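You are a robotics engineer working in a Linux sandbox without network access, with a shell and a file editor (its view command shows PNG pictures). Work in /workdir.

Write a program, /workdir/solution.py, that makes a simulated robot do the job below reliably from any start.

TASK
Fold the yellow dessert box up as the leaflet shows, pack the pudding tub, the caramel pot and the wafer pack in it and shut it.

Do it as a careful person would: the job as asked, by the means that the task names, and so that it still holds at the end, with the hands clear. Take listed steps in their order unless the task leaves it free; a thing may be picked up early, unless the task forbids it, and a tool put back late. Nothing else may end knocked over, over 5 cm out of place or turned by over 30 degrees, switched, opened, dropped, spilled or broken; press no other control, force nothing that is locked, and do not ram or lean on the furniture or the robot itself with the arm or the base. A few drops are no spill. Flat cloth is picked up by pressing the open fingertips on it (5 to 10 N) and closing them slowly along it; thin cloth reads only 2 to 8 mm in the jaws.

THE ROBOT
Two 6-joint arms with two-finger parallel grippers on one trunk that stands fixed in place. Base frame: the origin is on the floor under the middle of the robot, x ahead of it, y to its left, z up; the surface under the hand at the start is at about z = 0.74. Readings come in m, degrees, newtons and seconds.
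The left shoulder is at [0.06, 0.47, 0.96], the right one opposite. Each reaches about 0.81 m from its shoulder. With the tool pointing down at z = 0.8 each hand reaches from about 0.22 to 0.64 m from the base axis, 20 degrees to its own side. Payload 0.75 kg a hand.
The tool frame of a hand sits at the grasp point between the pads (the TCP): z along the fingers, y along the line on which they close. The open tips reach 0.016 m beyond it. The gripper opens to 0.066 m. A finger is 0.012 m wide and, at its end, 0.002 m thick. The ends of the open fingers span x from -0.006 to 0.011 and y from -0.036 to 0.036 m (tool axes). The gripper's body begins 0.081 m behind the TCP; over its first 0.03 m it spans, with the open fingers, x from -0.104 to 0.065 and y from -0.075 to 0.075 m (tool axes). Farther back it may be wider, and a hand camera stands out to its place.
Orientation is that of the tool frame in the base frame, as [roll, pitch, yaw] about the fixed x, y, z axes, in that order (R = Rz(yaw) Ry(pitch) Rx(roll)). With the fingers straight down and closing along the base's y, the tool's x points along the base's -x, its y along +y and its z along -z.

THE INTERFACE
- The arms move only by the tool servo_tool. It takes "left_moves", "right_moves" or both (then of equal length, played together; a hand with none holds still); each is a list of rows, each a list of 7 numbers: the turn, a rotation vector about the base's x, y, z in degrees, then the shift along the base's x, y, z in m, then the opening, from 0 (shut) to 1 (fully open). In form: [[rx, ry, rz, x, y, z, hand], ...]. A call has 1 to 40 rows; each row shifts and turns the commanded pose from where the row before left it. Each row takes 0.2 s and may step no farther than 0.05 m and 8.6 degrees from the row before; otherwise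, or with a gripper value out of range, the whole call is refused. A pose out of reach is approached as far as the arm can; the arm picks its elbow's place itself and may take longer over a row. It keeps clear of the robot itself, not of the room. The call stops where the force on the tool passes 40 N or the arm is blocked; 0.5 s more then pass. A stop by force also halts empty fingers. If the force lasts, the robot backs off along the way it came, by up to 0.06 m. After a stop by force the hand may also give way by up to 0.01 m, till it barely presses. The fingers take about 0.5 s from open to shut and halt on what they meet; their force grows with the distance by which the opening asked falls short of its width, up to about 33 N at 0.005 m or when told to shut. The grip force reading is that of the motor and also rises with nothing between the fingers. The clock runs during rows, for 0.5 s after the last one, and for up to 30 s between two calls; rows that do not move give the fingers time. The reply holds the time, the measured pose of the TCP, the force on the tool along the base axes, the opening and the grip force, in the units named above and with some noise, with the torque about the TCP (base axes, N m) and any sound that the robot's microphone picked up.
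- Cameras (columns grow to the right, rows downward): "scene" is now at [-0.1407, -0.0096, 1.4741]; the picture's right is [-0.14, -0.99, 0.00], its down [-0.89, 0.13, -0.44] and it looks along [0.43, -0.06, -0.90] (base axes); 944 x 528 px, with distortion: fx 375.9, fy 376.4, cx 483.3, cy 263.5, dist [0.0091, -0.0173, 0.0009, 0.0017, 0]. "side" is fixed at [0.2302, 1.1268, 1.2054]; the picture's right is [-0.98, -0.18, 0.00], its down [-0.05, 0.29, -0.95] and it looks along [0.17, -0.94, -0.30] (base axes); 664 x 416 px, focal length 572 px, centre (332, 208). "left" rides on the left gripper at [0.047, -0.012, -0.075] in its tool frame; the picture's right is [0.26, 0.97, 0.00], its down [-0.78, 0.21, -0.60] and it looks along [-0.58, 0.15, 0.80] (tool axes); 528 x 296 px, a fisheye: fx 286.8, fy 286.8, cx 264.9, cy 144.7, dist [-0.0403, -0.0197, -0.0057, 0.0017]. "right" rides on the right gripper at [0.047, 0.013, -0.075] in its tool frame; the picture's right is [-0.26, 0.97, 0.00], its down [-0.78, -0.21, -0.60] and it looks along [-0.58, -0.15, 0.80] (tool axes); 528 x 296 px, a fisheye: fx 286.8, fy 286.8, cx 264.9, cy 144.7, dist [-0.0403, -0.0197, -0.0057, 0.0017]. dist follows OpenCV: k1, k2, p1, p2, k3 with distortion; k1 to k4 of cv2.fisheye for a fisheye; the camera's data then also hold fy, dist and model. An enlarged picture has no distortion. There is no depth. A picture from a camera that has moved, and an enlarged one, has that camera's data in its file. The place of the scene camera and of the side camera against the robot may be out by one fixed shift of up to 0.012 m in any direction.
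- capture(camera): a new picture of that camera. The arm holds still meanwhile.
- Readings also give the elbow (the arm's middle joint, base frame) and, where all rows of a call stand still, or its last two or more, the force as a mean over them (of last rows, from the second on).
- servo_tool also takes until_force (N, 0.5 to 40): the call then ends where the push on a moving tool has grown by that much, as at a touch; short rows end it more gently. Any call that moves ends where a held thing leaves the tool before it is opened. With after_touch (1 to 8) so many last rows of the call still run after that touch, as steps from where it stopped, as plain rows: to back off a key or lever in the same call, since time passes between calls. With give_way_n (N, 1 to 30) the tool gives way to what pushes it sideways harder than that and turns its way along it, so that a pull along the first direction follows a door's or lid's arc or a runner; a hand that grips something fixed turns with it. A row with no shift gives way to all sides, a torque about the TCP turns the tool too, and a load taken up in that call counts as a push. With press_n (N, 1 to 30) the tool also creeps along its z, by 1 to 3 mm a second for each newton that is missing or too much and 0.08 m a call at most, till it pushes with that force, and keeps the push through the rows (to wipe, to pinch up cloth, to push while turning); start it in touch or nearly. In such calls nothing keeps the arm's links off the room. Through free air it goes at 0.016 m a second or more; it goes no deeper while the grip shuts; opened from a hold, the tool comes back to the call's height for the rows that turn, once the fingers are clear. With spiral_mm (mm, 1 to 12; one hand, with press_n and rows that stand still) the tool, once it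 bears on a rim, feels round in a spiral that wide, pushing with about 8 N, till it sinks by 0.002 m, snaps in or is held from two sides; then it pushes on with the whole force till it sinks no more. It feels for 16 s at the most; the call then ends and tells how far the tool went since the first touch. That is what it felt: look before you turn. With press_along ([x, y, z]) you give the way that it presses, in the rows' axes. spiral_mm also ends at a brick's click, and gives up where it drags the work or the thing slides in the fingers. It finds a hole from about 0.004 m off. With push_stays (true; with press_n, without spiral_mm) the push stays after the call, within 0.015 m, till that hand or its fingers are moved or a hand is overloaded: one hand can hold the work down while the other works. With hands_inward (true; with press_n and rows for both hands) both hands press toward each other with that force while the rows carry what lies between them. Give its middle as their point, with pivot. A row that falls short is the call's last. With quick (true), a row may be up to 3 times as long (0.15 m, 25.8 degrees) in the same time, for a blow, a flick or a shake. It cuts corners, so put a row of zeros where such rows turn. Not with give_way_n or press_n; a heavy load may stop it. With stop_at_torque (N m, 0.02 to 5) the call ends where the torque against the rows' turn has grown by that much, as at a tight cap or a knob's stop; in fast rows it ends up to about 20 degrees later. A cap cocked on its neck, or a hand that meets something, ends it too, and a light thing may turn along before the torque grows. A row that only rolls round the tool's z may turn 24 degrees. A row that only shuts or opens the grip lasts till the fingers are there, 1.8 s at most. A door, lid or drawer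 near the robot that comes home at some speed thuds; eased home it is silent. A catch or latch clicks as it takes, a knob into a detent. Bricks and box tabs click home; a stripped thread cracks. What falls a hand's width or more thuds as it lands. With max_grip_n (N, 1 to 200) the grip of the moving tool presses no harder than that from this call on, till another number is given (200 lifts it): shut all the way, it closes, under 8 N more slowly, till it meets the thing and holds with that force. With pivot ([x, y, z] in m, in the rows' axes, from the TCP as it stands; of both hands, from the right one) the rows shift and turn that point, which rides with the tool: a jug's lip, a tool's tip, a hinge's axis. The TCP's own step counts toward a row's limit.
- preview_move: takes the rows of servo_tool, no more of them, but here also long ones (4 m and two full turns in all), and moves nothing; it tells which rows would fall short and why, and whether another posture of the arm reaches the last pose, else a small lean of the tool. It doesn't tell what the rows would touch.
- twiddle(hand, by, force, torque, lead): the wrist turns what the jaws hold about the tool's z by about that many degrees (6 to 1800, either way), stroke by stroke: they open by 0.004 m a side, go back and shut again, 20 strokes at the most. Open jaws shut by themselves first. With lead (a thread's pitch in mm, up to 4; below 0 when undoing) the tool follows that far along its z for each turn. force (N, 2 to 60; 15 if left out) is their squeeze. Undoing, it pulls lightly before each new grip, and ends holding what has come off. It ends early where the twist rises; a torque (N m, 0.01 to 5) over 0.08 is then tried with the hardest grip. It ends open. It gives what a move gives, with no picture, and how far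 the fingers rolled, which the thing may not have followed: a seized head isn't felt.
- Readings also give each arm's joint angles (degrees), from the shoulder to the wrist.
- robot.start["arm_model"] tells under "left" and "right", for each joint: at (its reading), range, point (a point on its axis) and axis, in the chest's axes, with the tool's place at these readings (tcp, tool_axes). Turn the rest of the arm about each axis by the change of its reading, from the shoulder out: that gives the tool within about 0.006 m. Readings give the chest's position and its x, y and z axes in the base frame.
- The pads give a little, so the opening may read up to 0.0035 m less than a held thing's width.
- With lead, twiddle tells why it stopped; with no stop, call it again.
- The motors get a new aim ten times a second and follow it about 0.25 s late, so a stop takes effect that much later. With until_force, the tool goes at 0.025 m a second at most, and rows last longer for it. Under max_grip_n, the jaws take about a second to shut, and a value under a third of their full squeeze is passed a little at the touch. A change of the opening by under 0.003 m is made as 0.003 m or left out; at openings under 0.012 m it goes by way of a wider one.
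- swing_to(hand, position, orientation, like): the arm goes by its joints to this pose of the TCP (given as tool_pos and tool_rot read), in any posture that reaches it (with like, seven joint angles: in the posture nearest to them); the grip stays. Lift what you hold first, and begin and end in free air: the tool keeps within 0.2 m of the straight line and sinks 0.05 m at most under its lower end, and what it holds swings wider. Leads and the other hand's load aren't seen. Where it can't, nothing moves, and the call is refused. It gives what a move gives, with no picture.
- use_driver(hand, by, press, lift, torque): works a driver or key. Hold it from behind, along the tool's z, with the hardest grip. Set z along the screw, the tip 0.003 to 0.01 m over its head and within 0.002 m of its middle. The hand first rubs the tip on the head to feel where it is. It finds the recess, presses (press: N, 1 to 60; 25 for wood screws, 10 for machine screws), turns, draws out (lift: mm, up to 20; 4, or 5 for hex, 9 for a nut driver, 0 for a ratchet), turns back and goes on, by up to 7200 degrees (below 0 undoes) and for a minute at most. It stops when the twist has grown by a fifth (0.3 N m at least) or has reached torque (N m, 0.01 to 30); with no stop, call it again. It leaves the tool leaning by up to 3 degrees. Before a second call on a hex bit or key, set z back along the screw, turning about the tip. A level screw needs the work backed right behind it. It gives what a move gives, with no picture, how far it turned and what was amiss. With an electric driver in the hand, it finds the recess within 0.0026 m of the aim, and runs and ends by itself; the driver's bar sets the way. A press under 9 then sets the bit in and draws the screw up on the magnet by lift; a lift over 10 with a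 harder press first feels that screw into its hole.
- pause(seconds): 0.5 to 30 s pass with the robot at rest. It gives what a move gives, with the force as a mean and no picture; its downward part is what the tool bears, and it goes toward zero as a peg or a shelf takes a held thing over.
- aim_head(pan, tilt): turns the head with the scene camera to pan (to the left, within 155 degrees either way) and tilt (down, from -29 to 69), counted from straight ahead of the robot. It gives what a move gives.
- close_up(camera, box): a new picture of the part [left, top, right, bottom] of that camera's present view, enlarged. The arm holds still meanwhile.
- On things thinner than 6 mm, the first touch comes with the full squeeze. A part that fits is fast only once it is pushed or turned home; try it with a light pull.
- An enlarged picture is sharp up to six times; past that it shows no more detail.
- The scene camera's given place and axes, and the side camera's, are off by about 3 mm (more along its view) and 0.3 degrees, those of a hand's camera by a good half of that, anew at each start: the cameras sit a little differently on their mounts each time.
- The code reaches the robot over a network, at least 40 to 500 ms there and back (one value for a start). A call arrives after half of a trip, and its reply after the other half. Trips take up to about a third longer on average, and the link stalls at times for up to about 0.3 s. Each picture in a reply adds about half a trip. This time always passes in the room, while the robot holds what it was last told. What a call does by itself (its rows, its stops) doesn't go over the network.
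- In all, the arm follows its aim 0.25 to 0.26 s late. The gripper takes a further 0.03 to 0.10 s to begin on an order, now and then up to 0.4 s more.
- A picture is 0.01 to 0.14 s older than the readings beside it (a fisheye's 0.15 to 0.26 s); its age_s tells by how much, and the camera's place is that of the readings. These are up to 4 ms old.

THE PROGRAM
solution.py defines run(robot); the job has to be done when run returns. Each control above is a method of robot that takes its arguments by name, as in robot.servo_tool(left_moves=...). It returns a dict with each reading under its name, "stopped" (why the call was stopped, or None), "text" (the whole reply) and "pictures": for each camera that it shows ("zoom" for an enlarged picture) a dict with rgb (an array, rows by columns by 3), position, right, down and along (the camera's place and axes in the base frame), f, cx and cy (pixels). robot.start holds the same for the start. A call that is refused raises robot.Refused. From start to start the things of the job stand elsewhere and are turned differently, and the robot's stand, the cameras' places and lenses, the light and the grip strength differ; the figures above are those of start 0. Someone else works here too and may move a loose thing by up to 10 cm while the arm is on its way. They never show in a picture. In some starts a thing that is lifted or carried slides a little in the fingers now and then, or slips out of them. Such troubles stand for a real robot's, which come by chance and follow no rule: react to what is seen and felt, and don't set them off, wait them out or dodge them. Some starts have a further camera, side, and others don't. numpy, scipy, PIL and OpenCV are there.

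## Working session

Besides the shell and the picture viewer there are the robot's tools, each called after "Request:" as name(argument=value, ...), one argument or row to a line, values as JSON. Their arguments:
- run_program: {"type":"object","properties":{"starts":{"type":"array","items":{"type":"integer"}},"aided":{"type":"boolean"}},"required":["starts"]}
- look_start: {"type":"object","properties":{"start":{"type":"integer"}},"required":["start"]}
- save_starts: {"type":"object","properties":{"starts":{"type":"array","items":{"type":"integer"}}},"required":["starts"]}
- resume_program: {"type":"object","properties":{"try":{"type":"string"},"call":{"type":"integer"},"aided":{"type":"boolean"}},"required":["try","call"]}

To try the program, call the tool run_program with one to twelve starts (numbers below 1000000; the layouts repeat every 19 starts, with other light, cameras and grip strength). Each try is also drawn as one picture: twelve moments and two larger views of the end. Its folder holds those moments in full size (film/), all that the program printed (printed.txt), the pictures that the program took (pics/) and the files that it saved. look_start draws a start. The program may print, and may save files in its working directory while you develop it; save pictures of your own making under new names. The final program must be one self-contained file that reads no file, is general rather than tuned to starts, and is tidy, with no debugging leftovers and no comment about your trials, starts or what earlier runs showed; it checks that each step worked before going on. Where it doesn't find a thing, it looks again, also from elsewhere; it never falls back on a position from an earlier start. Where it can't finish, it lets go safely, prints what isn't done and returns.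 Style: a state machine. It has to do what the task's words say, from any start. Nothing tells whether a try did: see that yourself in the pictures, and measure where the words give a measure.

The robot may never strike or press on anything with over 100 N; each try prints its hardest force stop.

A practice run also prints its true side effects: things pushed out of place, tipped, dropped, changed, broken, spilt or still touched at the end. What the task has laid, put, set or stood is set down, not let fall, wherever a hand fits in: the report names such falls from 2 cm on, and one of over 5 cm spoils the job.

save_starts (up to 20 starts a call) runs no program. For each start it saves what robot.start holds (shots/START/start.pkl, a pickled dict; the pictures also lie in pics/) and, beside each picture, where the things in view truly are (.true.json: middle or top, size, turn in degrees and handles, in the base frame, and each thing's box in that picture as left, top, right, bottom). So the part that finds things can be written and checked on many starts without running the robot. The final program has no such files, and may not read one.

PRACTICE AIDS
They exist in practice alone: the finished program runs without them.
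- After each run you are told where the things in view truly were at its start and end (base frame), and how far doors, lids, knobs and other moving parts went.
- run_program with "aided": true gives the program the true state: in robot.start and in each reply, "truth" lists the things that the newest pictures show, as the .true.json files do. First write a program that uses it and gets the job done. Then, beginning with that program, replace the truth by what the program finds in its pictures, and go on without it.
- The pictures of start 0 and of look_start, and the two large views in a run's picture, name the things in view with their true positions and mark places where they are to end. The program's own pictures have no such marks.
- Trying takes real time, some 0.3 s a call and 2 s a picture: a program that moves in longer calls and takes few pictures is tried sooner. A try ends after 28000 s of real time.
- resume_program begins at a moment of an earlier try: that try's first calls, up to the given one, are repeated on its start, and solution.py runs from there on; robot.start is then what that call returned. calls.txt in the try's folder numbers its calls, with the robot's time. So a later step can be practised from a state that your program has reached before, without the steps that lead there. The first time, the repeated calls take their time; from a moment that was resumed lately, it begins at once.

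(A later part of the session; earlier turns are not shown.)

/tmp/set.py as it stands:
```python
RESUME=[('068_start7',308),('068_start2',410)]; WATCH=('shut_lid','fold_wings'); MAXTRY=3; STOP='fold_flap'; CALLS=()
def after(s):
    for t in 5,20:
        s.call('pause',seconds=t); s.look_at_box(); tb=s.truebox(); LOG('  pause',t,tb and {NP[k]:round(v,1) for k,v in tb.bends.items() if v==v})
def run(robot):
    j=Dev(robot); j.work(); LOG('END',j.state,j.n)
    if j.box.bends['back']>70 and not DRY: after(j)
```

```bash
cd /workdir; wc -l dev/*.py | tail -50; cat dev/b.sh dev/dry.sh dev/lg.sh
```

```text
   168 dev/dbg.py
   110 dev/dbg_v1.py
    30 dev/e1.py
    18 dev/e10.py
    25 dev/e11.py
    27 dev/e12.py
    34 dev/e13.py
    14 dev/e14.py
    15 dev/e15.py
    19 dev/e16.py
     8 dev/e17.py
     7 dev/e18.py
     7 dev/e19.py
    24 dev/e2.py
     7 dev/e20.py
     6 dev/e21.py
    12 dev/e22.py
    12 dev/e23.py
    10 dev/e24.py
     6 dev/e25.py
     6 dev/e26.py
    10 dev/e27.py
    15 dev/e28.py
    22 dev/e29.py
     8 dev/e3.py
    13 dev/e30.py
    13 dev/e31.py
    15 dev/e4.py
    19 dev/e5.py
    17 dev/e6.py
    11 dev/e7.py
    20 dev/e8.py
    26 dev/e9.py
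   118 dev/eyes.py
    36 dev/fake.py
   295 dev/job.py
    28 dev/kin.py
    78 dev/lib0.py
    12 dev/looks.py
    17 dev/mkset.py
   133 dev/model.py
    12 dev/mont.py
    13 dev/off.py
    14 dev/ov.py
    21 dev/rect.py
     0 dev/snaps.py
     2 dev/sub.py
    74 dev/vis0.py
   387 dev/vision.py
  4377 total
#!/bin/bash
# b.sh 'python settings' : build the dev solution
cd /workdir/dev; echo "$1" > /tmp/set.py; cat core.py model.py vision.py eyes.py act.py carry.py job.py dbg.py /tmp/set.py > ../solution.py; python -m pyflakes ../solution.py 2>/dev/null | head; python -c "compile(open('../solution.py').read(),'s','exec')"
#!/bin/bash
cd /workdir/dev; echo $1 | tr ' ' '\n' | xargs -P2 -I{} sh -c 'OMP_NUM_THREADS=1 DRYRUN=1 python fake.py {} > /tmp/dry{}.txt 2>&1'; for k in $1; do echo "-- $k"; uniq /tmp/dry$k.txt | cut -c1-220 | head -${N:-20}; done
#!/bin/bash
# lg.sh [n] : logs of the last n runs
cd /workdir/runs; for d in $(ls -d [0-9]* | tail -${1:-1}); do echo "== $d"; grep -v "${SKIP:-zzzz}" $d/log.txt | sed 's/ r@\[-91 -22  20\] e\[[^]]*\] F\[[^]]*\] g[0-9.]*//; s/  */ /g; s/(the readings are.*//' | cut -c1-200; done
```

```bash
cd /workdir/dev; cat job.py
```

```text
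class GiveUp(Exception):
    """A step has failed too often."""


SIDES = [('side', NEAR), ('side', FAR)]
FRONT_EARS = [('front ear', FAR), ('front ear', NEAR)]
BACK_EARS = [('back ear', FAR), ('back ear', NEAR)]
WINGS = [('wing', NEAR), ('wing', FAR)]


class Job(Eyes):
    """The state machine. A state judges by the last look whether its step is done, and then returns the next state.
    Otherwise it acts and returns nothing: the hands let go, the robot looks, and the same state judges again."""

    def __init__(self, robot):
        super().__init__(robot)
        self.state, self.interrupted = 'survey', None
        self.tries, self.reviewed, self.calibrations = collections.Counter(), False, 0

    def work(self):
        try:
            while self.state != 'done':
                self.step()
            print('The box is folded, packed and shut.')
        except GiveUp as reason:
            print(f'Not done: {self.state.replace("_", " ")} and all that follows ({reason}).')
            with contextlib.suppress(Setback):
                self.withdraw()

    def step(self):
        try:
            if not self.reviewed:
                self.review()
            if self.state in self.NEED_ROOM and self.in_the_way():
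                self.state, self.interrupted = 'clear_space', self.state
            self.reviewed = False
            following = getattr(self, self.state)()
            if following:
                self.state, self.reviewed = following, True
        except Setback as setback:
            print(f'{self.state}: {setback}')
            self.attempt('recover', 25)

    def attempt(self, what, limit=4):
        """Count a try at something, and tell how many went before it."""
        self.tries[what] += 1
        if self.tries[what] > limit:
            raise GiveUp(f'{limit} tries to {what} were not enough')
        return self.tries[what] - 1

    def withdraw(self):
        with contextlib.suppress(Setback):
            let_go(self, self.left, self.right)
        park(self, self.left, self.right)

    def review(self):
        self.withdraw()
        if self.board:
            self.look_at_box()
            if self.state in ('clear_space', 'pack', *self.NEED_ROOM):
                self.look_at_goods()

    def slack_creases(self, creases, least):
        return [crease for crease in creases if self.box.bends[crease] < least]

    def middle(self, y):
        """The x of the board's middle line at a y."""
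        return self.board.foot[0] - np.tan(np.radians(self.board.yaw)) * (y - self.board.foot[1])

    def is_at(self, goal, dx, dy, turned=5):
        return abs(self.box.x - goal.x) < dx and abs(self.box.y - goal.y) < dy and abs(self.box.yaw - goal.yaw) < turned

    def station(self, x, y):
        """The box at a working place, but farther off if the board is, and then farther left to stay in the left hand's reach."""
        farther = max(self.middle(y) - 0.465, 0)
        return Box(x + farther, y + 0.9 * farther, 0, self.box.bends)

    def back_station(self):
        return Box(max(0.41, self.middle(-0.07) - 0.08), -0.067, 1, self.box.bends)

    def room(self):
        """The y up to which the folding takes room."""
        return self.station(0.4, -0.022).y + 0.21

    def in_the_way(self):
        return [name for name, place in self.goods.items() if GOODS[name].surface(place)[:, 1].min() < self.room()]

    def set_aside(self, names):
        """Set one of these things aside, or else the thing that stands closest to them."""
        others = sorted(set(self.goods) - set(names), key=lambda other: np.linalg.norm(self.goods[other].foot - self.goods[names[0]].foot))
        if not any(Transfer(self, name).set_aside() for name in [*names, *others[:1]]):
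            raise Setback(f'there is no way to take the {names[0]}')

    # The states, in their order.

    NEED_ROOM = 'overhang', 'bring_front_near', 'fold_front_ears', 'raise_front_wall', 'bring_tray_near'

    def survey(self):
        if self.board:
            return 'clear_space'
        self.attempt('find the box')
        self.search_blank()
        self.calibrate()
        self.look_at_board()
        self.look_at_goods()

    def clear_space(self):
        if not self.in_the_way():
            return self.interrupted or 'overhang'
        self.attempt('clear space', 12)
        self.set_aside(sorted(self.in_the_way(), key=lambda name: -self.goods[name].foot[1]))

    def overhanging(self):
        """The side that can be reached from below when it sticks out over the board's edge."""
        return NEAR if self.middle(-0.075) > 0.418 else FAR

    def overhang(self):
        middle = self.middle(-0.075)
        x = np.clip(0.405, middle - 0.058, middle - 0.04) if self.overhanging() == NEAR else middle + 0.04
        goal = Box(x, -0.075 - 1.2 * max(x - 0.405, 0), self.board.yaw, self.box.bends)
        if self.is_at(goal, 0.007, 0.014, 3) and abs(self.on_board(self.box.at(0, 0))[0]) > 0.034:
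            return 'calibrate_again'
        self.attempt('slide the blank over the edge', 6)
        drag(self, self.right, goal, -10, 15)

    def calibrate_again(self):
        if self.loose:
            return 'prime_side'
        self.attempt('calibrate', 3)
        self.calibrate()
        self.look_at_board()
        self.loose = list(SIDES)

    def prime_side(self):
        s = -self.overhanging()
        if self.box.bends['side', s] > 5:
            return 'fold_sides'
        if abs(self.on_board(self.box.at(0, 0))[0]) < 0.031:
            return 'overhang'
        prime_side(self, s, 38 + 5 * self.attempt('bend a side up'))

    def fold_sides(self):
        self.loose = SIDES + FRONT_EARS + BACK_EARS
        sides = self.slack_creases(SIDES, 66)
        if not sides:
            return 'fold_back_ears'
        s = self.overhanging() if len(sides) > 1 else sides[0][1]
        more = 3 * self.attempt(f'fold side {s}')
        hold(self, self.left, -20, 40, 28)
        fold_side(self, s, (10 if s == NEAR else 15) + more)

    def fold_back_ears(self):
        if not (ears := self.slack_creases(BACK_EARS, 64)):
            return 'bring_front_near'
        self.attempt('fold the back ears')
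        hold(self, self.left, -20, 40, 28)
        for ear in ears:
            fold_ear(self, self.right, ear, 15, 3)

    def bring_front_near(self):
        goal = self.station(0.4, -0.022)
        if self.is_at(goal, 0.008, 0.01):
            return 'fold_front_ears'
        self.attempt('slide the blank to the left', 6)
        drag(self, self.right, goal, -10, 15)

    def fold_front_ears(self):
        if not (ears := self.slack_creases(FRONT_EARS, 64)):
            return 'stand_far_side'
        squeeze = 2 + self.attempt('fold the front ears')
        hold(self, self.right, 0, -38, 26, towards=(0, -1))
        for ear in ears:
            fold_ear(self, self.left, ear, 22 if ear[1] == FAR else 15, squeeze)

    def stand_far_side(self):
        if self.box.bends['side', FAR] > 72 or self.tries['stand the far side up']:
            return 'raise_front_wall'
        self.attempt('stand the far side up')
        hold(self, self.right, 0, -38, 26, towards=(0, -1))
        grip_side(self, self.left, FAR, 25)

    def raise_front_wall(self):
        self.loose = SIDES + FRONT_EARS + BACK_EARS + ['front', 'rim', 'inner']
        if self.box.bends['front'] > 28:
            return 'roll_front_wall'
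        self.attempt('raise the front wall')
        raise_front(self)

    def is_rolled(self):
        return self.box.bends['front'] > 76 and self.box.bends['rim'] + self.box.bends['inner'] > 150

    def roll_front_wall(self):
        if self.is_rolled():
            return 'seat_tabs'
        self.attempt('roll the inner wall')
        self.heard = ''
        roll_front(self)

    def seat_tabs(self):
        if not self.is_rolled():
            return 'roll_front_wall'
        if self.heard.count('click') > 1 or self.tries['seat the tabs'] > 1:
            self.box.bends.update({'front': 90, 'rim': 85, 'inner': 95, **dict.fromkeys(SIDES + FRONT_EARS, 90)})
            self.loose = BACK_EARS + ['back', 'lid']
            return 'bring_back_near'
        press_rim(self, 20, 15 + 6 * self.attempt('seat the tabs'))

    def bring_back_near(self):
        if self.is_at(self.back_station(), 0.012, 0.015, 4):
            return 'fold_wings' if self.box.bends['back'] + self.box.bends['lid'] > 18 else 'square_back_ears'
        self.attempt('slide the tray to the right', 12)
        slide_tray(self, self.back_station())

    def square_back_ears(self):
        """An ear that stands out over the back wall would jam it."""
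        ears = self.slack_creases(BACK_EARS, 87)
        if not ears or self.tries['square the back ears'] > self.tries['raise the back wall']:
            return 'raise_back_wall'
        self.attempt('square the back ears', 5)
        press_rim(self, 35, 15)
        for ear in ears:
            fold_ear(self, self.right, ear, 15, 4)

    def raise_back_wall(self):
        if self.box.bends['back'] > 18:
            return 'bring_back_near'
        if self.slack_creases(BACK_EARS, 87) and self.tries['square the back ears'] <= self.tries['raise the back wall']:
            return 'square_back_ears'
        self.attempt('raise the back wall')
        raise_back(self)

    def fold_wings(self):
        self.loose = ['back', 'lid', 'flap', *WINGS]
        if not (wings := self.slack_creases(WINGS, 80)):
            return 'fold_flap'
        if not self.is_at(self.back_station(), 0.015, 0.025):
            return 'bring_back_near'
        s = wings[0][1]
        self.attempt(f'fold wing {s}', 6)
        hold(self, self.left, 0, -12, 22, towards=(0, 1), force=22, gap=0.06)
        (turn_wing if self.box.bends['wing', s] < 40 else pinch_wing)(self, s)

    def fold_flap(self):
        if self.box.bends['flap'] > 46:
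            return 'bring_tray_near'
        fold_flap(self, 112 + 5 * self.attempt('fold the flap'))

    def bring_tray_near(self):
        goal = self.station(0.39, -0.005)
        if self.is_at(goal, 0.01, 0.01, 6):
            return 'pack'
        self.attempt('slide the tray to the left', 6)
        slide_tray(self, goal)

    def is_packed(self, name):
        place = self.goods[name]
        extent = np.abs(self.box.measure(GOODS[name].surface(place))[:, :2]).max(0)
        return not place.lying and (extent < (84, 52)).all() and np.linalg.norm(self.box.measure(place.foot)[:2] - SLOTS[name]) < 12

    def pack(self):
        for name in GOODS:
            if name not in self.goods:
                raise Setback(f'the {name} is nowhere to be seen')
            if not self.is_packed(name):
                self.attempt(f'pack the {name}', 6)
                if not Transfer(self, name).pack():
                    self.set_aside([name])
                return None
        return 'shut_lid'

    def shut_lid(self):
        self.loose = ['back', 'lid', 'flap']
        if self.box.bends['back'] > 80 and self.box.bends['lid'] > 82 and self.box.bends['flap'] > 35:
            return 'done'
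        if not self.is_at(goal := self.station(0.39, -0.005), 0.02, 0.02, 8) and self.box.bends['back'] + self.box.bends['lid'] < 100:
            self.attempt('slide the tray back')
            return slide_tray(self, goal)
        self.attempt('shut the lid')
        press_rim(self, 35, 10)
        raise_lid(self)
        self.move(self.left, dict(force=0 * Z, rows=2), dict(p=self.left.p + 0.04 * Y + 0.025 * Z))
        park(self, self.left)
        self.look_at_box()
        if self.box.bends['back'] < 80 or (self.pose(self.right)[0] - self.right.p)[2] > 0.012:
            raise Setback('the fingers did not get astride of the lid')
        tuck_flap(self)
        hold(self, self.left, 0, 48, 25, towards=(0, 1), force=15, gap=0.05, height=51)
        let_go(self, self.right)
        park(self, self.right)


def run(robot):
    Job(robot).work()
```

```bash
cd /workdir/dev; cat act.py
```

```text
def park(rig, *arms):
    """Take hands that touch nothing out of the way and out of the picture."""
    height = rig.box.corners()[:, 2].max() - BOARD_TOP + 0.05 if rig.box else 0.15
    ways = {}
    for arm in arms:
        if not arm.parked:
            arm.trim = np.zeros(6)
            rest = dict(p=np.array([0.32, 0.45 * arm.side, 0.95]), R=leaning(-arm.side * X))
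            ways[arm] = rig.travel(arm, rest, max(height, 0.1))
    if ways:
        rig.together(ways, quick=True, max_grip_n=200)
    for arm in ways:
        if arm.adrift:
            rig.regain(arm)
        arm.parked = True


def let_go(rig, *arms):
    """Ease off, open what is shut, and draw back along the fingers."""
    ways = {arm: [dict(force=0 * Z, rows=2), dict(gap=max(arm.gap, 0.03), rows=1 if arm.gap > 0.03 else 4), dict(p=arm.p - 0.045 * arm.R[:, 2])]
            for arm in arms if not arm.parked}
    if ways:
        rig.together(ways)


def reaching(arm, place, leant):
    """Tool axes with as little more lean as it takes to reach a place."""
    for more in range(0, 16, 2):
        if arm.chain.slack(**at(place, leant(more))) > 0.02:
            break
    return leant(more)


def hold(rig, arm, u, v, lean, towards=None, closing=None, force=20, gap=0.0, height=3):
    """Press on the box from above with both fingertips."""
    box = rig.box
    place = box.at(u, v, height)
    towards = box.along(*towards) if towards else unit((arm.chain.points[0] - place) * [1, 1, 0])
    R = reaching(arm, place, lambda more: leaning(box.along(*(closing or (-arm.side, 0))), towards, lean + more))
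    rig.go(arm, at(place + 0.015 * Z, R, gap=gap))
    rig.settle(arm, within=0.003)
    rig.move(arm, at(place, R, step=0.008), dict(force=-force * Z))


def drag(rig, arm, goal, v, lean):
    """Slide the box over the board under two fingertips."""
    hold(rig, arm, 0, v, lean, towards=(0, arm.side), force=6, gap=0.06)
    T = turn(Z, goal.yaw - rig.box.yaw)
    p = goal.at(0, 0) + T @ (arm.p - rig.box.at(0, 0))
    rig.move(arm, dict(force=2 * unit(p - arm.p) - 6 * Z), dict(p=p, R=T @ arm.R, step=0.011), wait=2)
    rig.box = goal


class Hook:
    """The outer finger of an open hand, as a hook under a cut edge that turns about a crease."""

    def __init__(self, rig, arm, crease, edge, tilt=12, lean=10):
        self.rig, self.arm, self.edge = rig, arm, edge
        point, axis = rig.box.on('base', *PANELS[crease][1]), unit(rig.box.along(*HINGES[crease][1]))
        self.pivot = point + axis * ((edge - point) @ axis)
        spoke = edge - self.pivot
        self.out, self.length = unit(spoke * [1, 1, 0]), np.linalg.norm(spoke)
        self.start = np.degrees(np.arcsin(spoke[2] / self.length))
        across = axis * np.sign(axis @ (arm.chain.points[0] - edge))
        tilt = min(tilt, np.interp(edge[0], [0.245, 0.275, 0.3], [2, 15, 35]))
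        R = reaching(arm, edge - 0.025 * self.out,
                     lambda more: turn(np.cross(Z, self.out), tilt - more / 3) @ leaning(np.cross(Z, across), across, lean + more))
        roll = max(abs(arm.chain.posture(self.pivot + self.length * unit(self.out + k * Z), R)[0][5]) for k in (0, 1, 2, 9))
        self.R = R @ turn(Z, 180) if roll > np.radians(170) else R
        self.corner = tip(np.sign(self.R[:, 1] @ self.out)) - 0.004 * np.sign(self.R[2, 0]) * min(lean / 10, 1) * X
        self.depth, self.push, self.arc = 0, 0, []

    def at(self, point, share=1, **more):
        """The waypoint with a point on the pad, a share of the hook's depth up from the tip."""
        return at(point, self.R, self.corner - share * self.depth * Z, **more)

    def catch(self, push, lowest, depth=0.012):
        """Come down outside the edge, no lower than lowest over the board, and bear on it."""
        self.depth, self.push = min(depth, self.edge[2] - BOARD_TOP - lowest), push
        self.rig.go(self.arm, self.at(self.edge + 0.012 * (self.out - self.R[:, 2]), 0, gap=FULL_GAP))
        self.rig.settle(self.arm, within=0.0015)
        self.rig.move(self.arm, self.at(self.edge + 0.01 * self.out, step=0.008, force=-2 * Z),
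                      self.at(self.edge, force=-Z - push * self.out, rows=3), dict(rows=1))

    def swing(self, top, pace, moment=0.1, press=0):
        """Take the edge up to an angle; toward the upright the finger goes over to the outer face."""
        for angle in np.linspace(self.start, top, int((top - self.start) / pace) + 2)[1:]:
            c, s, over = np.cos(np.radians(angle)), np.sin(np.radians(angle)), np.interp(angle, [60, 90], [0, 1])
            radial, normal, r = c * self.out + s * Z, c * Z - s * self.out, self.length - 0.012 * over
            force = moment / r * min((angle - self.start) / 15, 1) * normal - np.interp(angle, [30, 60], [self.push, 0]) * radial
            self.arc.append(self.at(self.pivot + r * radial - 0.0015 * over * normal, 1 - over, force=force, rows=1))
        self.rig.move(self.arm, *self.arc, *[dict(force=press * normal)] * (press > 0), wait=2)
        if press:
            self.rig.move(self.arm, dict(force=normal), *self.arc[-2:-7:-1])

    def leave(self, rise):
        p = self.arm.p
        self.rig.move(self.arm, dict(p=p + 0.012 * self.out + rise * Z, force=0 * Z, rows=3), dict(p=p + 0.03 * self.out + 0.045 * Z))


def prime_side(rig, s, top):
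    """Pin one side down and lift the whole blank by the opposite, overhanging one: the pinned side keeps a slant."""
    if s == FAR:
        hold(rig, rig.right, 118, -133, 0, closing=(0, 1), gap=0.064)
        hook = Hook(rig, rig.left, ('side', s), rig.box.on(('side', -s), -139.7, 30), lean=12)
    else:
        hold(rig, rig.left, -118, 45, 10, towards=(0, 1), closing=(0, 1), gap=0.064)
        hook = Hook(rig, rig.right, ('side', s), rig.box.on(('side', -s), 139.7, -45), lean=25)
    hook.catch(1.7, -0.012)
    hook.swing(top, 4, moment=0.25)
    rig.move(hook.arm, *hook.arc[-2::-1], hook.at(hook.edge, force=0 * Z))
    hook.leave(0)
    rig.box.bends['side', s] = 9


def fold_side(rig, s, press):
    """Fold a side far over, so that it springs back to about upright."""
    edge = rig.box.on(('side', s), s * 139.7, -38)
    hook = Hook(rig, rig.right, ('side', s), edge, lean=10 if s == NEAR else 20)
    hook.catch(1.7, 0 if rig.floor(edge, 0.002) == BOARD_TOP else -0.008)
    hook.swing(150, 8, press=press)
    hook.leave(0.03)
    rig.box.bends['side', s] = 80


def fold_ear(rig, arm, ear, lean, squeeze):
    """Sweep an ear round with the outer finger, held low, and squeeze it toward its side."""
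    box, s, out = rig.box, ear[1], PANELS[ear][2][1]
    R = leaning(box.along(-out, 0), box.along(0, out), lean)
    outer = np.sign(R[:, 1] @ box.along(s, 0))

    def finger(u, v, gap, fu=0, fv=0, height=10, **more):
        return at(box.at(s * u, out * v, height), R, tip(outer, gap / 1000), gap=gap / 1000, force=box.along(s * fu, out * fv), **more)

    v = 104 if out > 0 else 101
    way = [(138, v, 66), (94, v, 50, -1), (76, v - 3, 44, -1.2)] if box.bends[ear] < 55 else [(62, 104, 44)]
    rig.go(arm, finger(*way[0], height=60))
    rig.settle(arm, within=0.003)
    rig.move(arm, *[finger(*point) for point in way], finger(62, 90, 44, -0.8, -0.8), finger(54, 70, 44, 0, -1), step=0.01)
    way = (55, 48, 36, 0.5, -1), (60, 40, 27, 0.8, -0.8), (66, 34, 18, 1, -0.7), (73, 31, 10, 1.5, -0.5)
    rig.move(arm, *[finger(*point) for point in way[:squeeze]], step=0.008, wait=2)
    rig.move(arm, finger(54, 40, 10, height=25, rows=3), finger(52, 50, 10, height=80, rows=3))
    box.bends[ear] = 68 + 5 * squeeze


def grip_side(rig, arm, s, lean=23):
    """Take a side by its faces, which stands it upright."""
    box, v = rig.box, 22 * arm.side
    R = leaning(box.along(-arm.side, 0), box.along(0, arm.side), lean)
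    rig.go(arm, at(box.at(s * 97, v + 3 * arm.side, 65), R, gap=0.05))
    rig.move(arm, at(box.at(s * 95, v, 20), R, step=0.015), at(box.at(s * 91.5, v, 20), R, gap=0, rows=4), wait=2)
    box.bends['side', s] = 90


def raise_front(rig):
    """Tilt the blank by its near side, hook the front edge, and swing the front wall up."""
    box, holder = rig.box, rig.right
    grip_side(rig, holder, NEAR)
    held = holder.p
    rig.move(holder, dict(p=held + box.along(0.003, 0, 0.04), step=0.008, force=box.along(0, 0.7)))
    hook = Hook(rig, rig.left, 'front', box.on('inner', 0, 168) + 0.0192 * Z, tilt=20, lean=0)
    hook.catch(1.9, 0.002)
    rig.move(holder, dict(p=held, step=0.008, force=box.along(0, 1.5)), dict(force=box.along(0, 1, -15)))
    hook.swing(100, 6)
    hook.leave(0.03)
    box.bends['front'] = 50


def roll_front(rig):
    """Stand the front wall up, roll the inner wall over the ears and pinch it against them."""
    box, arm = rig.box, rig.left
    grip_side(rig, rig.right, NEAR)
    rig.move(rig.right, dict(force=box.along(0, 1, -15)))

    def finger(v, height, gap, fv=0, fz=0, lean=0, up=0, side=-1, **more):
        R = leaning(box.along(0, 1), box.along(0, 1), lean)
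        local = tip(side, gap / 1000) - np.array([0, 0.4 * up + 2 * (up > 0), up]) / 1000
        return at(box.at(28, v, height), R, local, gap=gap / 1000, force=box.along(0, fv, fz), **more)

    angles = np.radians([20, 35, 50, 65, 80, 95])
    over = [finger(62 - 40 * s + 3 * c, 50 + 40 * c + 3 * s, gap, -2.3 * c * c, -2.8 * s, 14, rows=2)
            for c, s, gap in zip(np.cos(angles), np.sin(angles), (66, 66, 66, 62, 56, 51))]
    if box.bends['rim'] + box.bends['inner'] < 65:
        _, v, height = box.measure(box.on('inner', 0, 168))
        rig.go(arm, finger(v + 15, height, 0, lean=28, up=12), height=0.13)
        way = []
        for angle in np.linspace(np.degrees(np.arctan2(height, v - 66.6)), 90, 9):
            c, s, push = np.cos(np.radians(angle)), np.sin(np.radians(angle)), np.interp(angle, [30, 70], [1.5, 0])
            way.append(finger(66.6 + 101 * c + 1.5 * s, 101 * s, np.interp(angle, [45, 90], [0, 60]), -push * c - 0.5 * s, 0.5 * c - push * s,
                              np.interp(angle, [50, 90], [28, 12]), 12, rows=1 if way else 3))
        rig.move(arm, *way)
        rig.move(arm, *over[:3])
        rig.move(arm, *over[3:])
    else:
        rig.go(arm, finger(122, 60, 66, lean=42, side=1), height=0.13)
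        way = (112, 26, 66, 0), (92, 28, 66, -1.5), (78, 36, 66, -2.8), (68, 39, 66, -3.2)
        rig.move(arm, *[finger(*point, lean=42, side=1) for point in way], step=0.008, wait=3)
        rig.move(arm, finger(68, 39, 52, -3.2, lean=30, side=1, rows=4), finger(68, 38, 45, -3, lean=16, side=1, rows=5), wait=1)
    rig.move(arm, finger(25, 36, 46, 0, -2.5, 13, rows=2), finger(31, 24, 39, 0, -2, 10, rows=2), finger(39, 19, 29, 0, -1, 6, rows=2),
             finger(39, 3.5, 30, 0, -8, rows=5), wait=2)
    rig.move(arm, finger(39, 5, 30, rows=2), finger(54, 5, 14, rows=4), dict(rows=2), dict(finger(58.5, 8, 9, rows=2), gap=0))
    rig.move(arm, dict(rows=2), wait=5)
    box.bends.update({'front': 90, 'rim': 80, 'inner': 100, **{(part, s): 90 for part in ('side', 'front ear') for s in (NEAR, FAR)}})
    if 0.006 < rig.gap(arm) < 0.013:
        rig.move(arm, dict(rows=2), max_grip_n=6)
        seat_pinched_wall(rig)
    rig.move(arm, finger(38, 16, 60, rows=5), finger(38, 30, 60))


def seat_pinched_wall(rig):
    """While the left hand pinches the front wall, press its rim down with the right hand till the tabs click."""
    box, arm = rig.box, rig.right
    let_go(rig, arm)
    R = leaning(box.along(1, 0.8), box.along(-1, -0.9), 33)
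    rig.move(arm, at(box.at(-104, 10, 80), R, gap=0), at(box.at(-88, 62, 70), R), at(box.at(-72, 62, 64), R), step=0.015)
    rig.settle(arm, within=0.0015)
    rig.move(arm, at(box.at(-72, 62, 52), R, step=0.008))
    for force in 14, 20, 26:
        if rig.heard.count('click') < 2:
            rig.move(arm, dict(force=-force * Z), wait=2)
    rig.move(arm, dict(force=0 * Z, rows=3), at(box.at(-80, 55, 80), R))


def press_rim(rig, lean, force):
    """Press on the top of the front wall with both fingertips of the left hand."""
    box, arm = rig.box, rig.left
    R = leaning(box.along(-1, 0), box.along(0, 1), lean)
    corner = tip() - 0.004 * np.sign(R[2, 0]) * X
    rig.go(arm, at(box.at(0, 62, 70), R, corner, gap=0.06))
    rig.settle(arm, within=0.0015)
    rig.move(arm, at(box.at(0, 62, 51), R, corner, step=0.008), dict(force=-force * Z), wait=2)


def on_front_wall(box, u=-15, height=22, **more):
    return at(box.at(u, 63.3, height), leaning(box.along(0, 1), box.along(-1, 0), 20), **more)


def grip_front_wall(rig):
    rig.go(rig.left, on_front_wall(rig.box, -28, 65, gap=0.04))
    rig.move(rig.left, on_front_wall(rig.box, step=0.015), dict(gap=0, rows=3), wait=3)
    if not 0.005 < rig.gap(rig.left) < 0.016:
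        raise Setback('the fingers missed the front wall')


def slide_tray(rig, goal):
    grip_front_wall(rig)
    rig.move(rig.left, on_front_wall(goal, step=0.011), wait=2)
    rig.settle(rig.left, within=0.004, tries=1)
    rig.box = goal


def raise_back(rig):
    """Tip the tray by its front wall, hook the end of the flap, and swing the back wall up."""
    box, holder, grip = rig.box, rig.left, on_front_wall(rig.box)
    grip_front_wall(rig)
    edge, T = box.at(0, 68, 0), turn(box.along(-1, 0), 10)
    rig.move(holder, dict(p=edge + T @ (grip['p'] - edge), R=T @ grip['R'], rows=4))
    hook = Hook(rig, rig.right, 'back', box.on('flap', 15, -272) + 0.041 * Z, tilt=35, lean=0)
    hook.catch(0.8, 0.002, depth=0.024)
    rig.move(holder, dict(grip, rows=4), dict(force=-12 * Z))
    hook.swing(96, 4)
    rig.move(hook.arm, *[dict(point, force=point['force'] / 2) for point in hook.arc[:int(0.46 * len(hook.arc)):-1]])
    hook.leave(0.03)
    box.bends.update(back=33, lid=5)


def wing_jaws(box, s, roll, out, v, gap, flip=1, slant=0, **more):
    """The waypoint with the fingers along a wing's crease, rolled round it and so far out from it."""
    c, n = np.cos(np.radians(roll)), np.sin(np.radians(roll))
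    R = frame(box.along(s * c * slant, 1, n * slant, 'lid'), flip * box.along(-s * n, 0, c, 'lid'))
    return at(box.on('lid', s * (87.1 + out * c), v, out * n), R, gap=gap / 1000, **more)


def turn_wing(rig, s):
    """Turn a wing up by its faces; the lid is bent forward meanwhile, so that it stays steep."""
    box, arm, start = rig.box, rig.right, rig.box.bends['wing', s]
    rig.go(arm, wing_jaws(box, s, start, 24, -250, 60), height=0.2)
    rig.move(arm, dict(rows=2), wing_jaws(box, s, start, 23, -200, 60, step=0.015), dict(gap=0, rows=3), wait=2)
    shapes = [box.bent({'lid': lid}) for lid in np.linspace(box.bends['lid'], 44, 18)]
    rig.move(arm, *[wing_jaws(shape, s, roll, 23, -200, 0, rows=1) for shape, roll in zip(shapes, np.linspace(start, 112, 18))], wait=2)
    rig.move(arm, wing_jaws(shapes[-1], s, 95, 28, -200, 50, rows=4), wing_jaws(shapes[-1], s, 95, 40, -290, 50))
    box.bends.update({('wing', s): 55, 'lid': 20})


def pinch_wing(rig, s):
    """Take wing and lid from outside, and pinch the fold flat."""
    box, arm = rig.box, rig.right

    def jaws(roll, *place, **more):
        return wing_jaws(box, s, roll, *place, -s, 0.34 * (180 - roll) / 60, **more)

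    rig.go(arm, jaws(120, -18, -305, 66), height=0.2)
    rig.move(arm, dict(rows=2), jaws(120, -18, -260, 66), dict(rows=2), jaws(120, -14, -190, 66), step=0.012, wait=1)
    way = [jaws(180 - half, 33 * np.cos(np.radians(half)) - 12 + half / 9, -190, 66 * np.sin(np.radians(half)), rows=2)
           for half in np.linspace(60, 0, 11)]
    rig.move(arm, *way[:5], wait=1)
    rig.move(arm, *way[5:], wait=3)
    rig.move(arm, jaws(160, 18, -190, 28, rows=3), jaws(135, 5, -190, 66, rows=4), jaws(135, -5, -300, 66), step=0.02)
    box.bends['wing', s] = 92


def fold_flap(rig, top):
    """Take the flap by its faces and bend it beyond square. The tray is free to slide and to rock meanwhile."""
    box, arm, start = rig.box, rig.right, rig.box.bends['flap']
    heel, rock = box.at(0, -66.6), max(box.bends['back'] + box.bends['lid'] - 40, 0)

    def jaws(flap, v, gap, **more):
        shape, T = box.bent({'flap': flap}), turn(box.along(1, 0), np.interp(flap, [60, top], [0, rock]))
        R = T @ frame(shape.along(0, 1, 0, 'flap'), shape.along(0, 0, 1, 'flap'))
        return at(heel + T @ (shape.on('flap', 0, v) - heel), R, gap=gap / 1000, **more)

    rig.go(arm, jaws(start, -300, 60), height=0.2)
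    rig.move(arm, jaws(start, -250, 60, step=0.015), dict(gap=0, rows=3), wait=2)
    rig.move(arm, *[jaws(flap, -250, 0, rows=1) for flap in np.linspace(start, top, 28)[1:]], wait=2)
    rig.move(arm, *[jaws(flap, -250, 0, rows=1) for flap in np.linspace(top, 62, 13)[1:]], wait=2)
    rig.move(arm, dict(gap=0.05, rows=4), jaws(62, -300, 50), step=0.015)
    box.bends['flap'] = 60


def straddle(box, lid, fv=0, fz=0, **more):
    """The waypoint with one fingertip behind the back wall and the other on the lid."""
    shape = box.bent({'back': 90, 'lid': lid})
    heel, crease, up = box.at(0, -68.3, 28), shape.on('lid', 0, -114.7, -1.5), shape.along(0, -1, 0, 'lid')
    k = (crease - heel) @ up
    toe = crease + up * (np.sqrt(k * k + FULL_GAP ** 2 - (crease - heel) @ (crease - heel)) - k)
    return at(heel, frame(np.cross(toe - heel, box.along(1, 0)), toe - heel), tip(-1), gap=FULL_GAP, force=box.along(0, fv, fz), **more)


def raise_lid(rig):
    """Push the lid up and half over, and end astride of its crease."""
    box, arm = rig.box, rig.right

    def finger(back, lid, v, w, lean, push=0, shift=(0, 0, 0), **more):
        shape = box.bent({'back': back, 'lid': lid})
        R = leaning(box.along(0, 1), box.along(0, -1), lean)
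        return at(shape.on('lid', 0, v, w) + box.along(*shift) / 1000, R, tip(1), gap=FULL_GAP, force=push * shape.along(0, 0, 1, 'lid'), **more)

    back, lid = box.bends['back'], box.bends['lid']
    more = np.clip(lid - 18, 0, 30)
    rig.go(arm, finger(back, lid, -238, 0, 35, shift=(0, -55, 70)), height=0.18)
    way = [finger(back, lid, -238, 0, 35, shift=(0, -35, 10)), finger(back, lid, -238, 0, 35, shift=(0, -16, -12))]
    for t in np.linspace(0, 1, 9):
        shape = back + t * (90 - back), lid + t * (28 + more - lid)
        way.append(finger(*shape, -224 + 30 * t * t, -3 - 8 * max(np.cos(np.radians(sum(shape))), 0), 35 - 0.7 * more * t, t))
    rig.move(arm, *way, step=0.012)
    rig.move(arm, finger(90, 28 + more, -165, -3, 34 - 0.5 * more, 1), finger(90, 28 + more, -146, -3, 36, 1), step=0.008, wait=2)
    behind = straddle(box, 36 + 0.7 * more, 1, -0.6)
    rig.move(arm, dict(behind, p=behind['p'] + box.along(0, -0.008, -0.004)), straddle(box, 48 + more / 3, 1.3, -1.4), step=0.005, wait=2)
    box.bends.update(back=90, lid=45 + more / 2)


def tuck_flap(rig):
    """Bend the flap under with both left fingertips, lower it behind the front wall and press the lid on."""
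    box, arm, holder = rig.box, rig.left, rig.right
    start, flap = box.bends['lid'], box.bends['flap']

    def fingers(lid, flap, w=-1.5, push=0, **more):
        shape = box.bent({'lid': lid, 'flap': flap})
        place = shape.on('flap', 0, -264, w)
        force = push * unit(shape.on('lid', 0, -114.7) - place) - 0.15 * push * Z
        return at(place, leaning(box.along(-1, 0), box.along(0, 1), 32), tip() - 0.005 * X, gap=0.05, force=force, **more)

    rig.go(arm, fingers(start, flap, -25))
    rig.settle(arm, within=0.0015)
    rig.move(arm, fingers(start, flap, step=0.008), wait=1)
    for lid, flap, push in (52, flap + 8, 1.5), (56, flap + 22, 2.5), (59, 98, 3), (63, 113, 3.3), (70, 113, 3.3), (75.5, 111, 3.2):
        lid = max(lid, min(start, 60))
        rig.together({arm: [fingers(lid, flap, push=push, rows=4)], holder: [straddle(box, lid - 3, 0.95 * push, rows=4)]}, wait=1)
        rig.settle(arm, holder, within=0.002, tries=2)
    rig.move(holder, straddle(box, 76, 4, -4, rows=3))
    arm.trim, holder.trim = np.zeros(6), np.zeros(6)
    rig.together({arm: [dict(p=arm.p + box.along(0, 0.025, 0.004), force=0 * Z, rows=5)], holder: [straddle(box, 78, 0.5, -5, rows=5)]}, wait=1)
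    rig.move(holder, straddle(box, 88, 0, -7, rows=5), wait=2)
    rig.move(arm, dict(p=arm.p + 0.03 * Z))
    box.bends.update(lid=90, flap=90)
```

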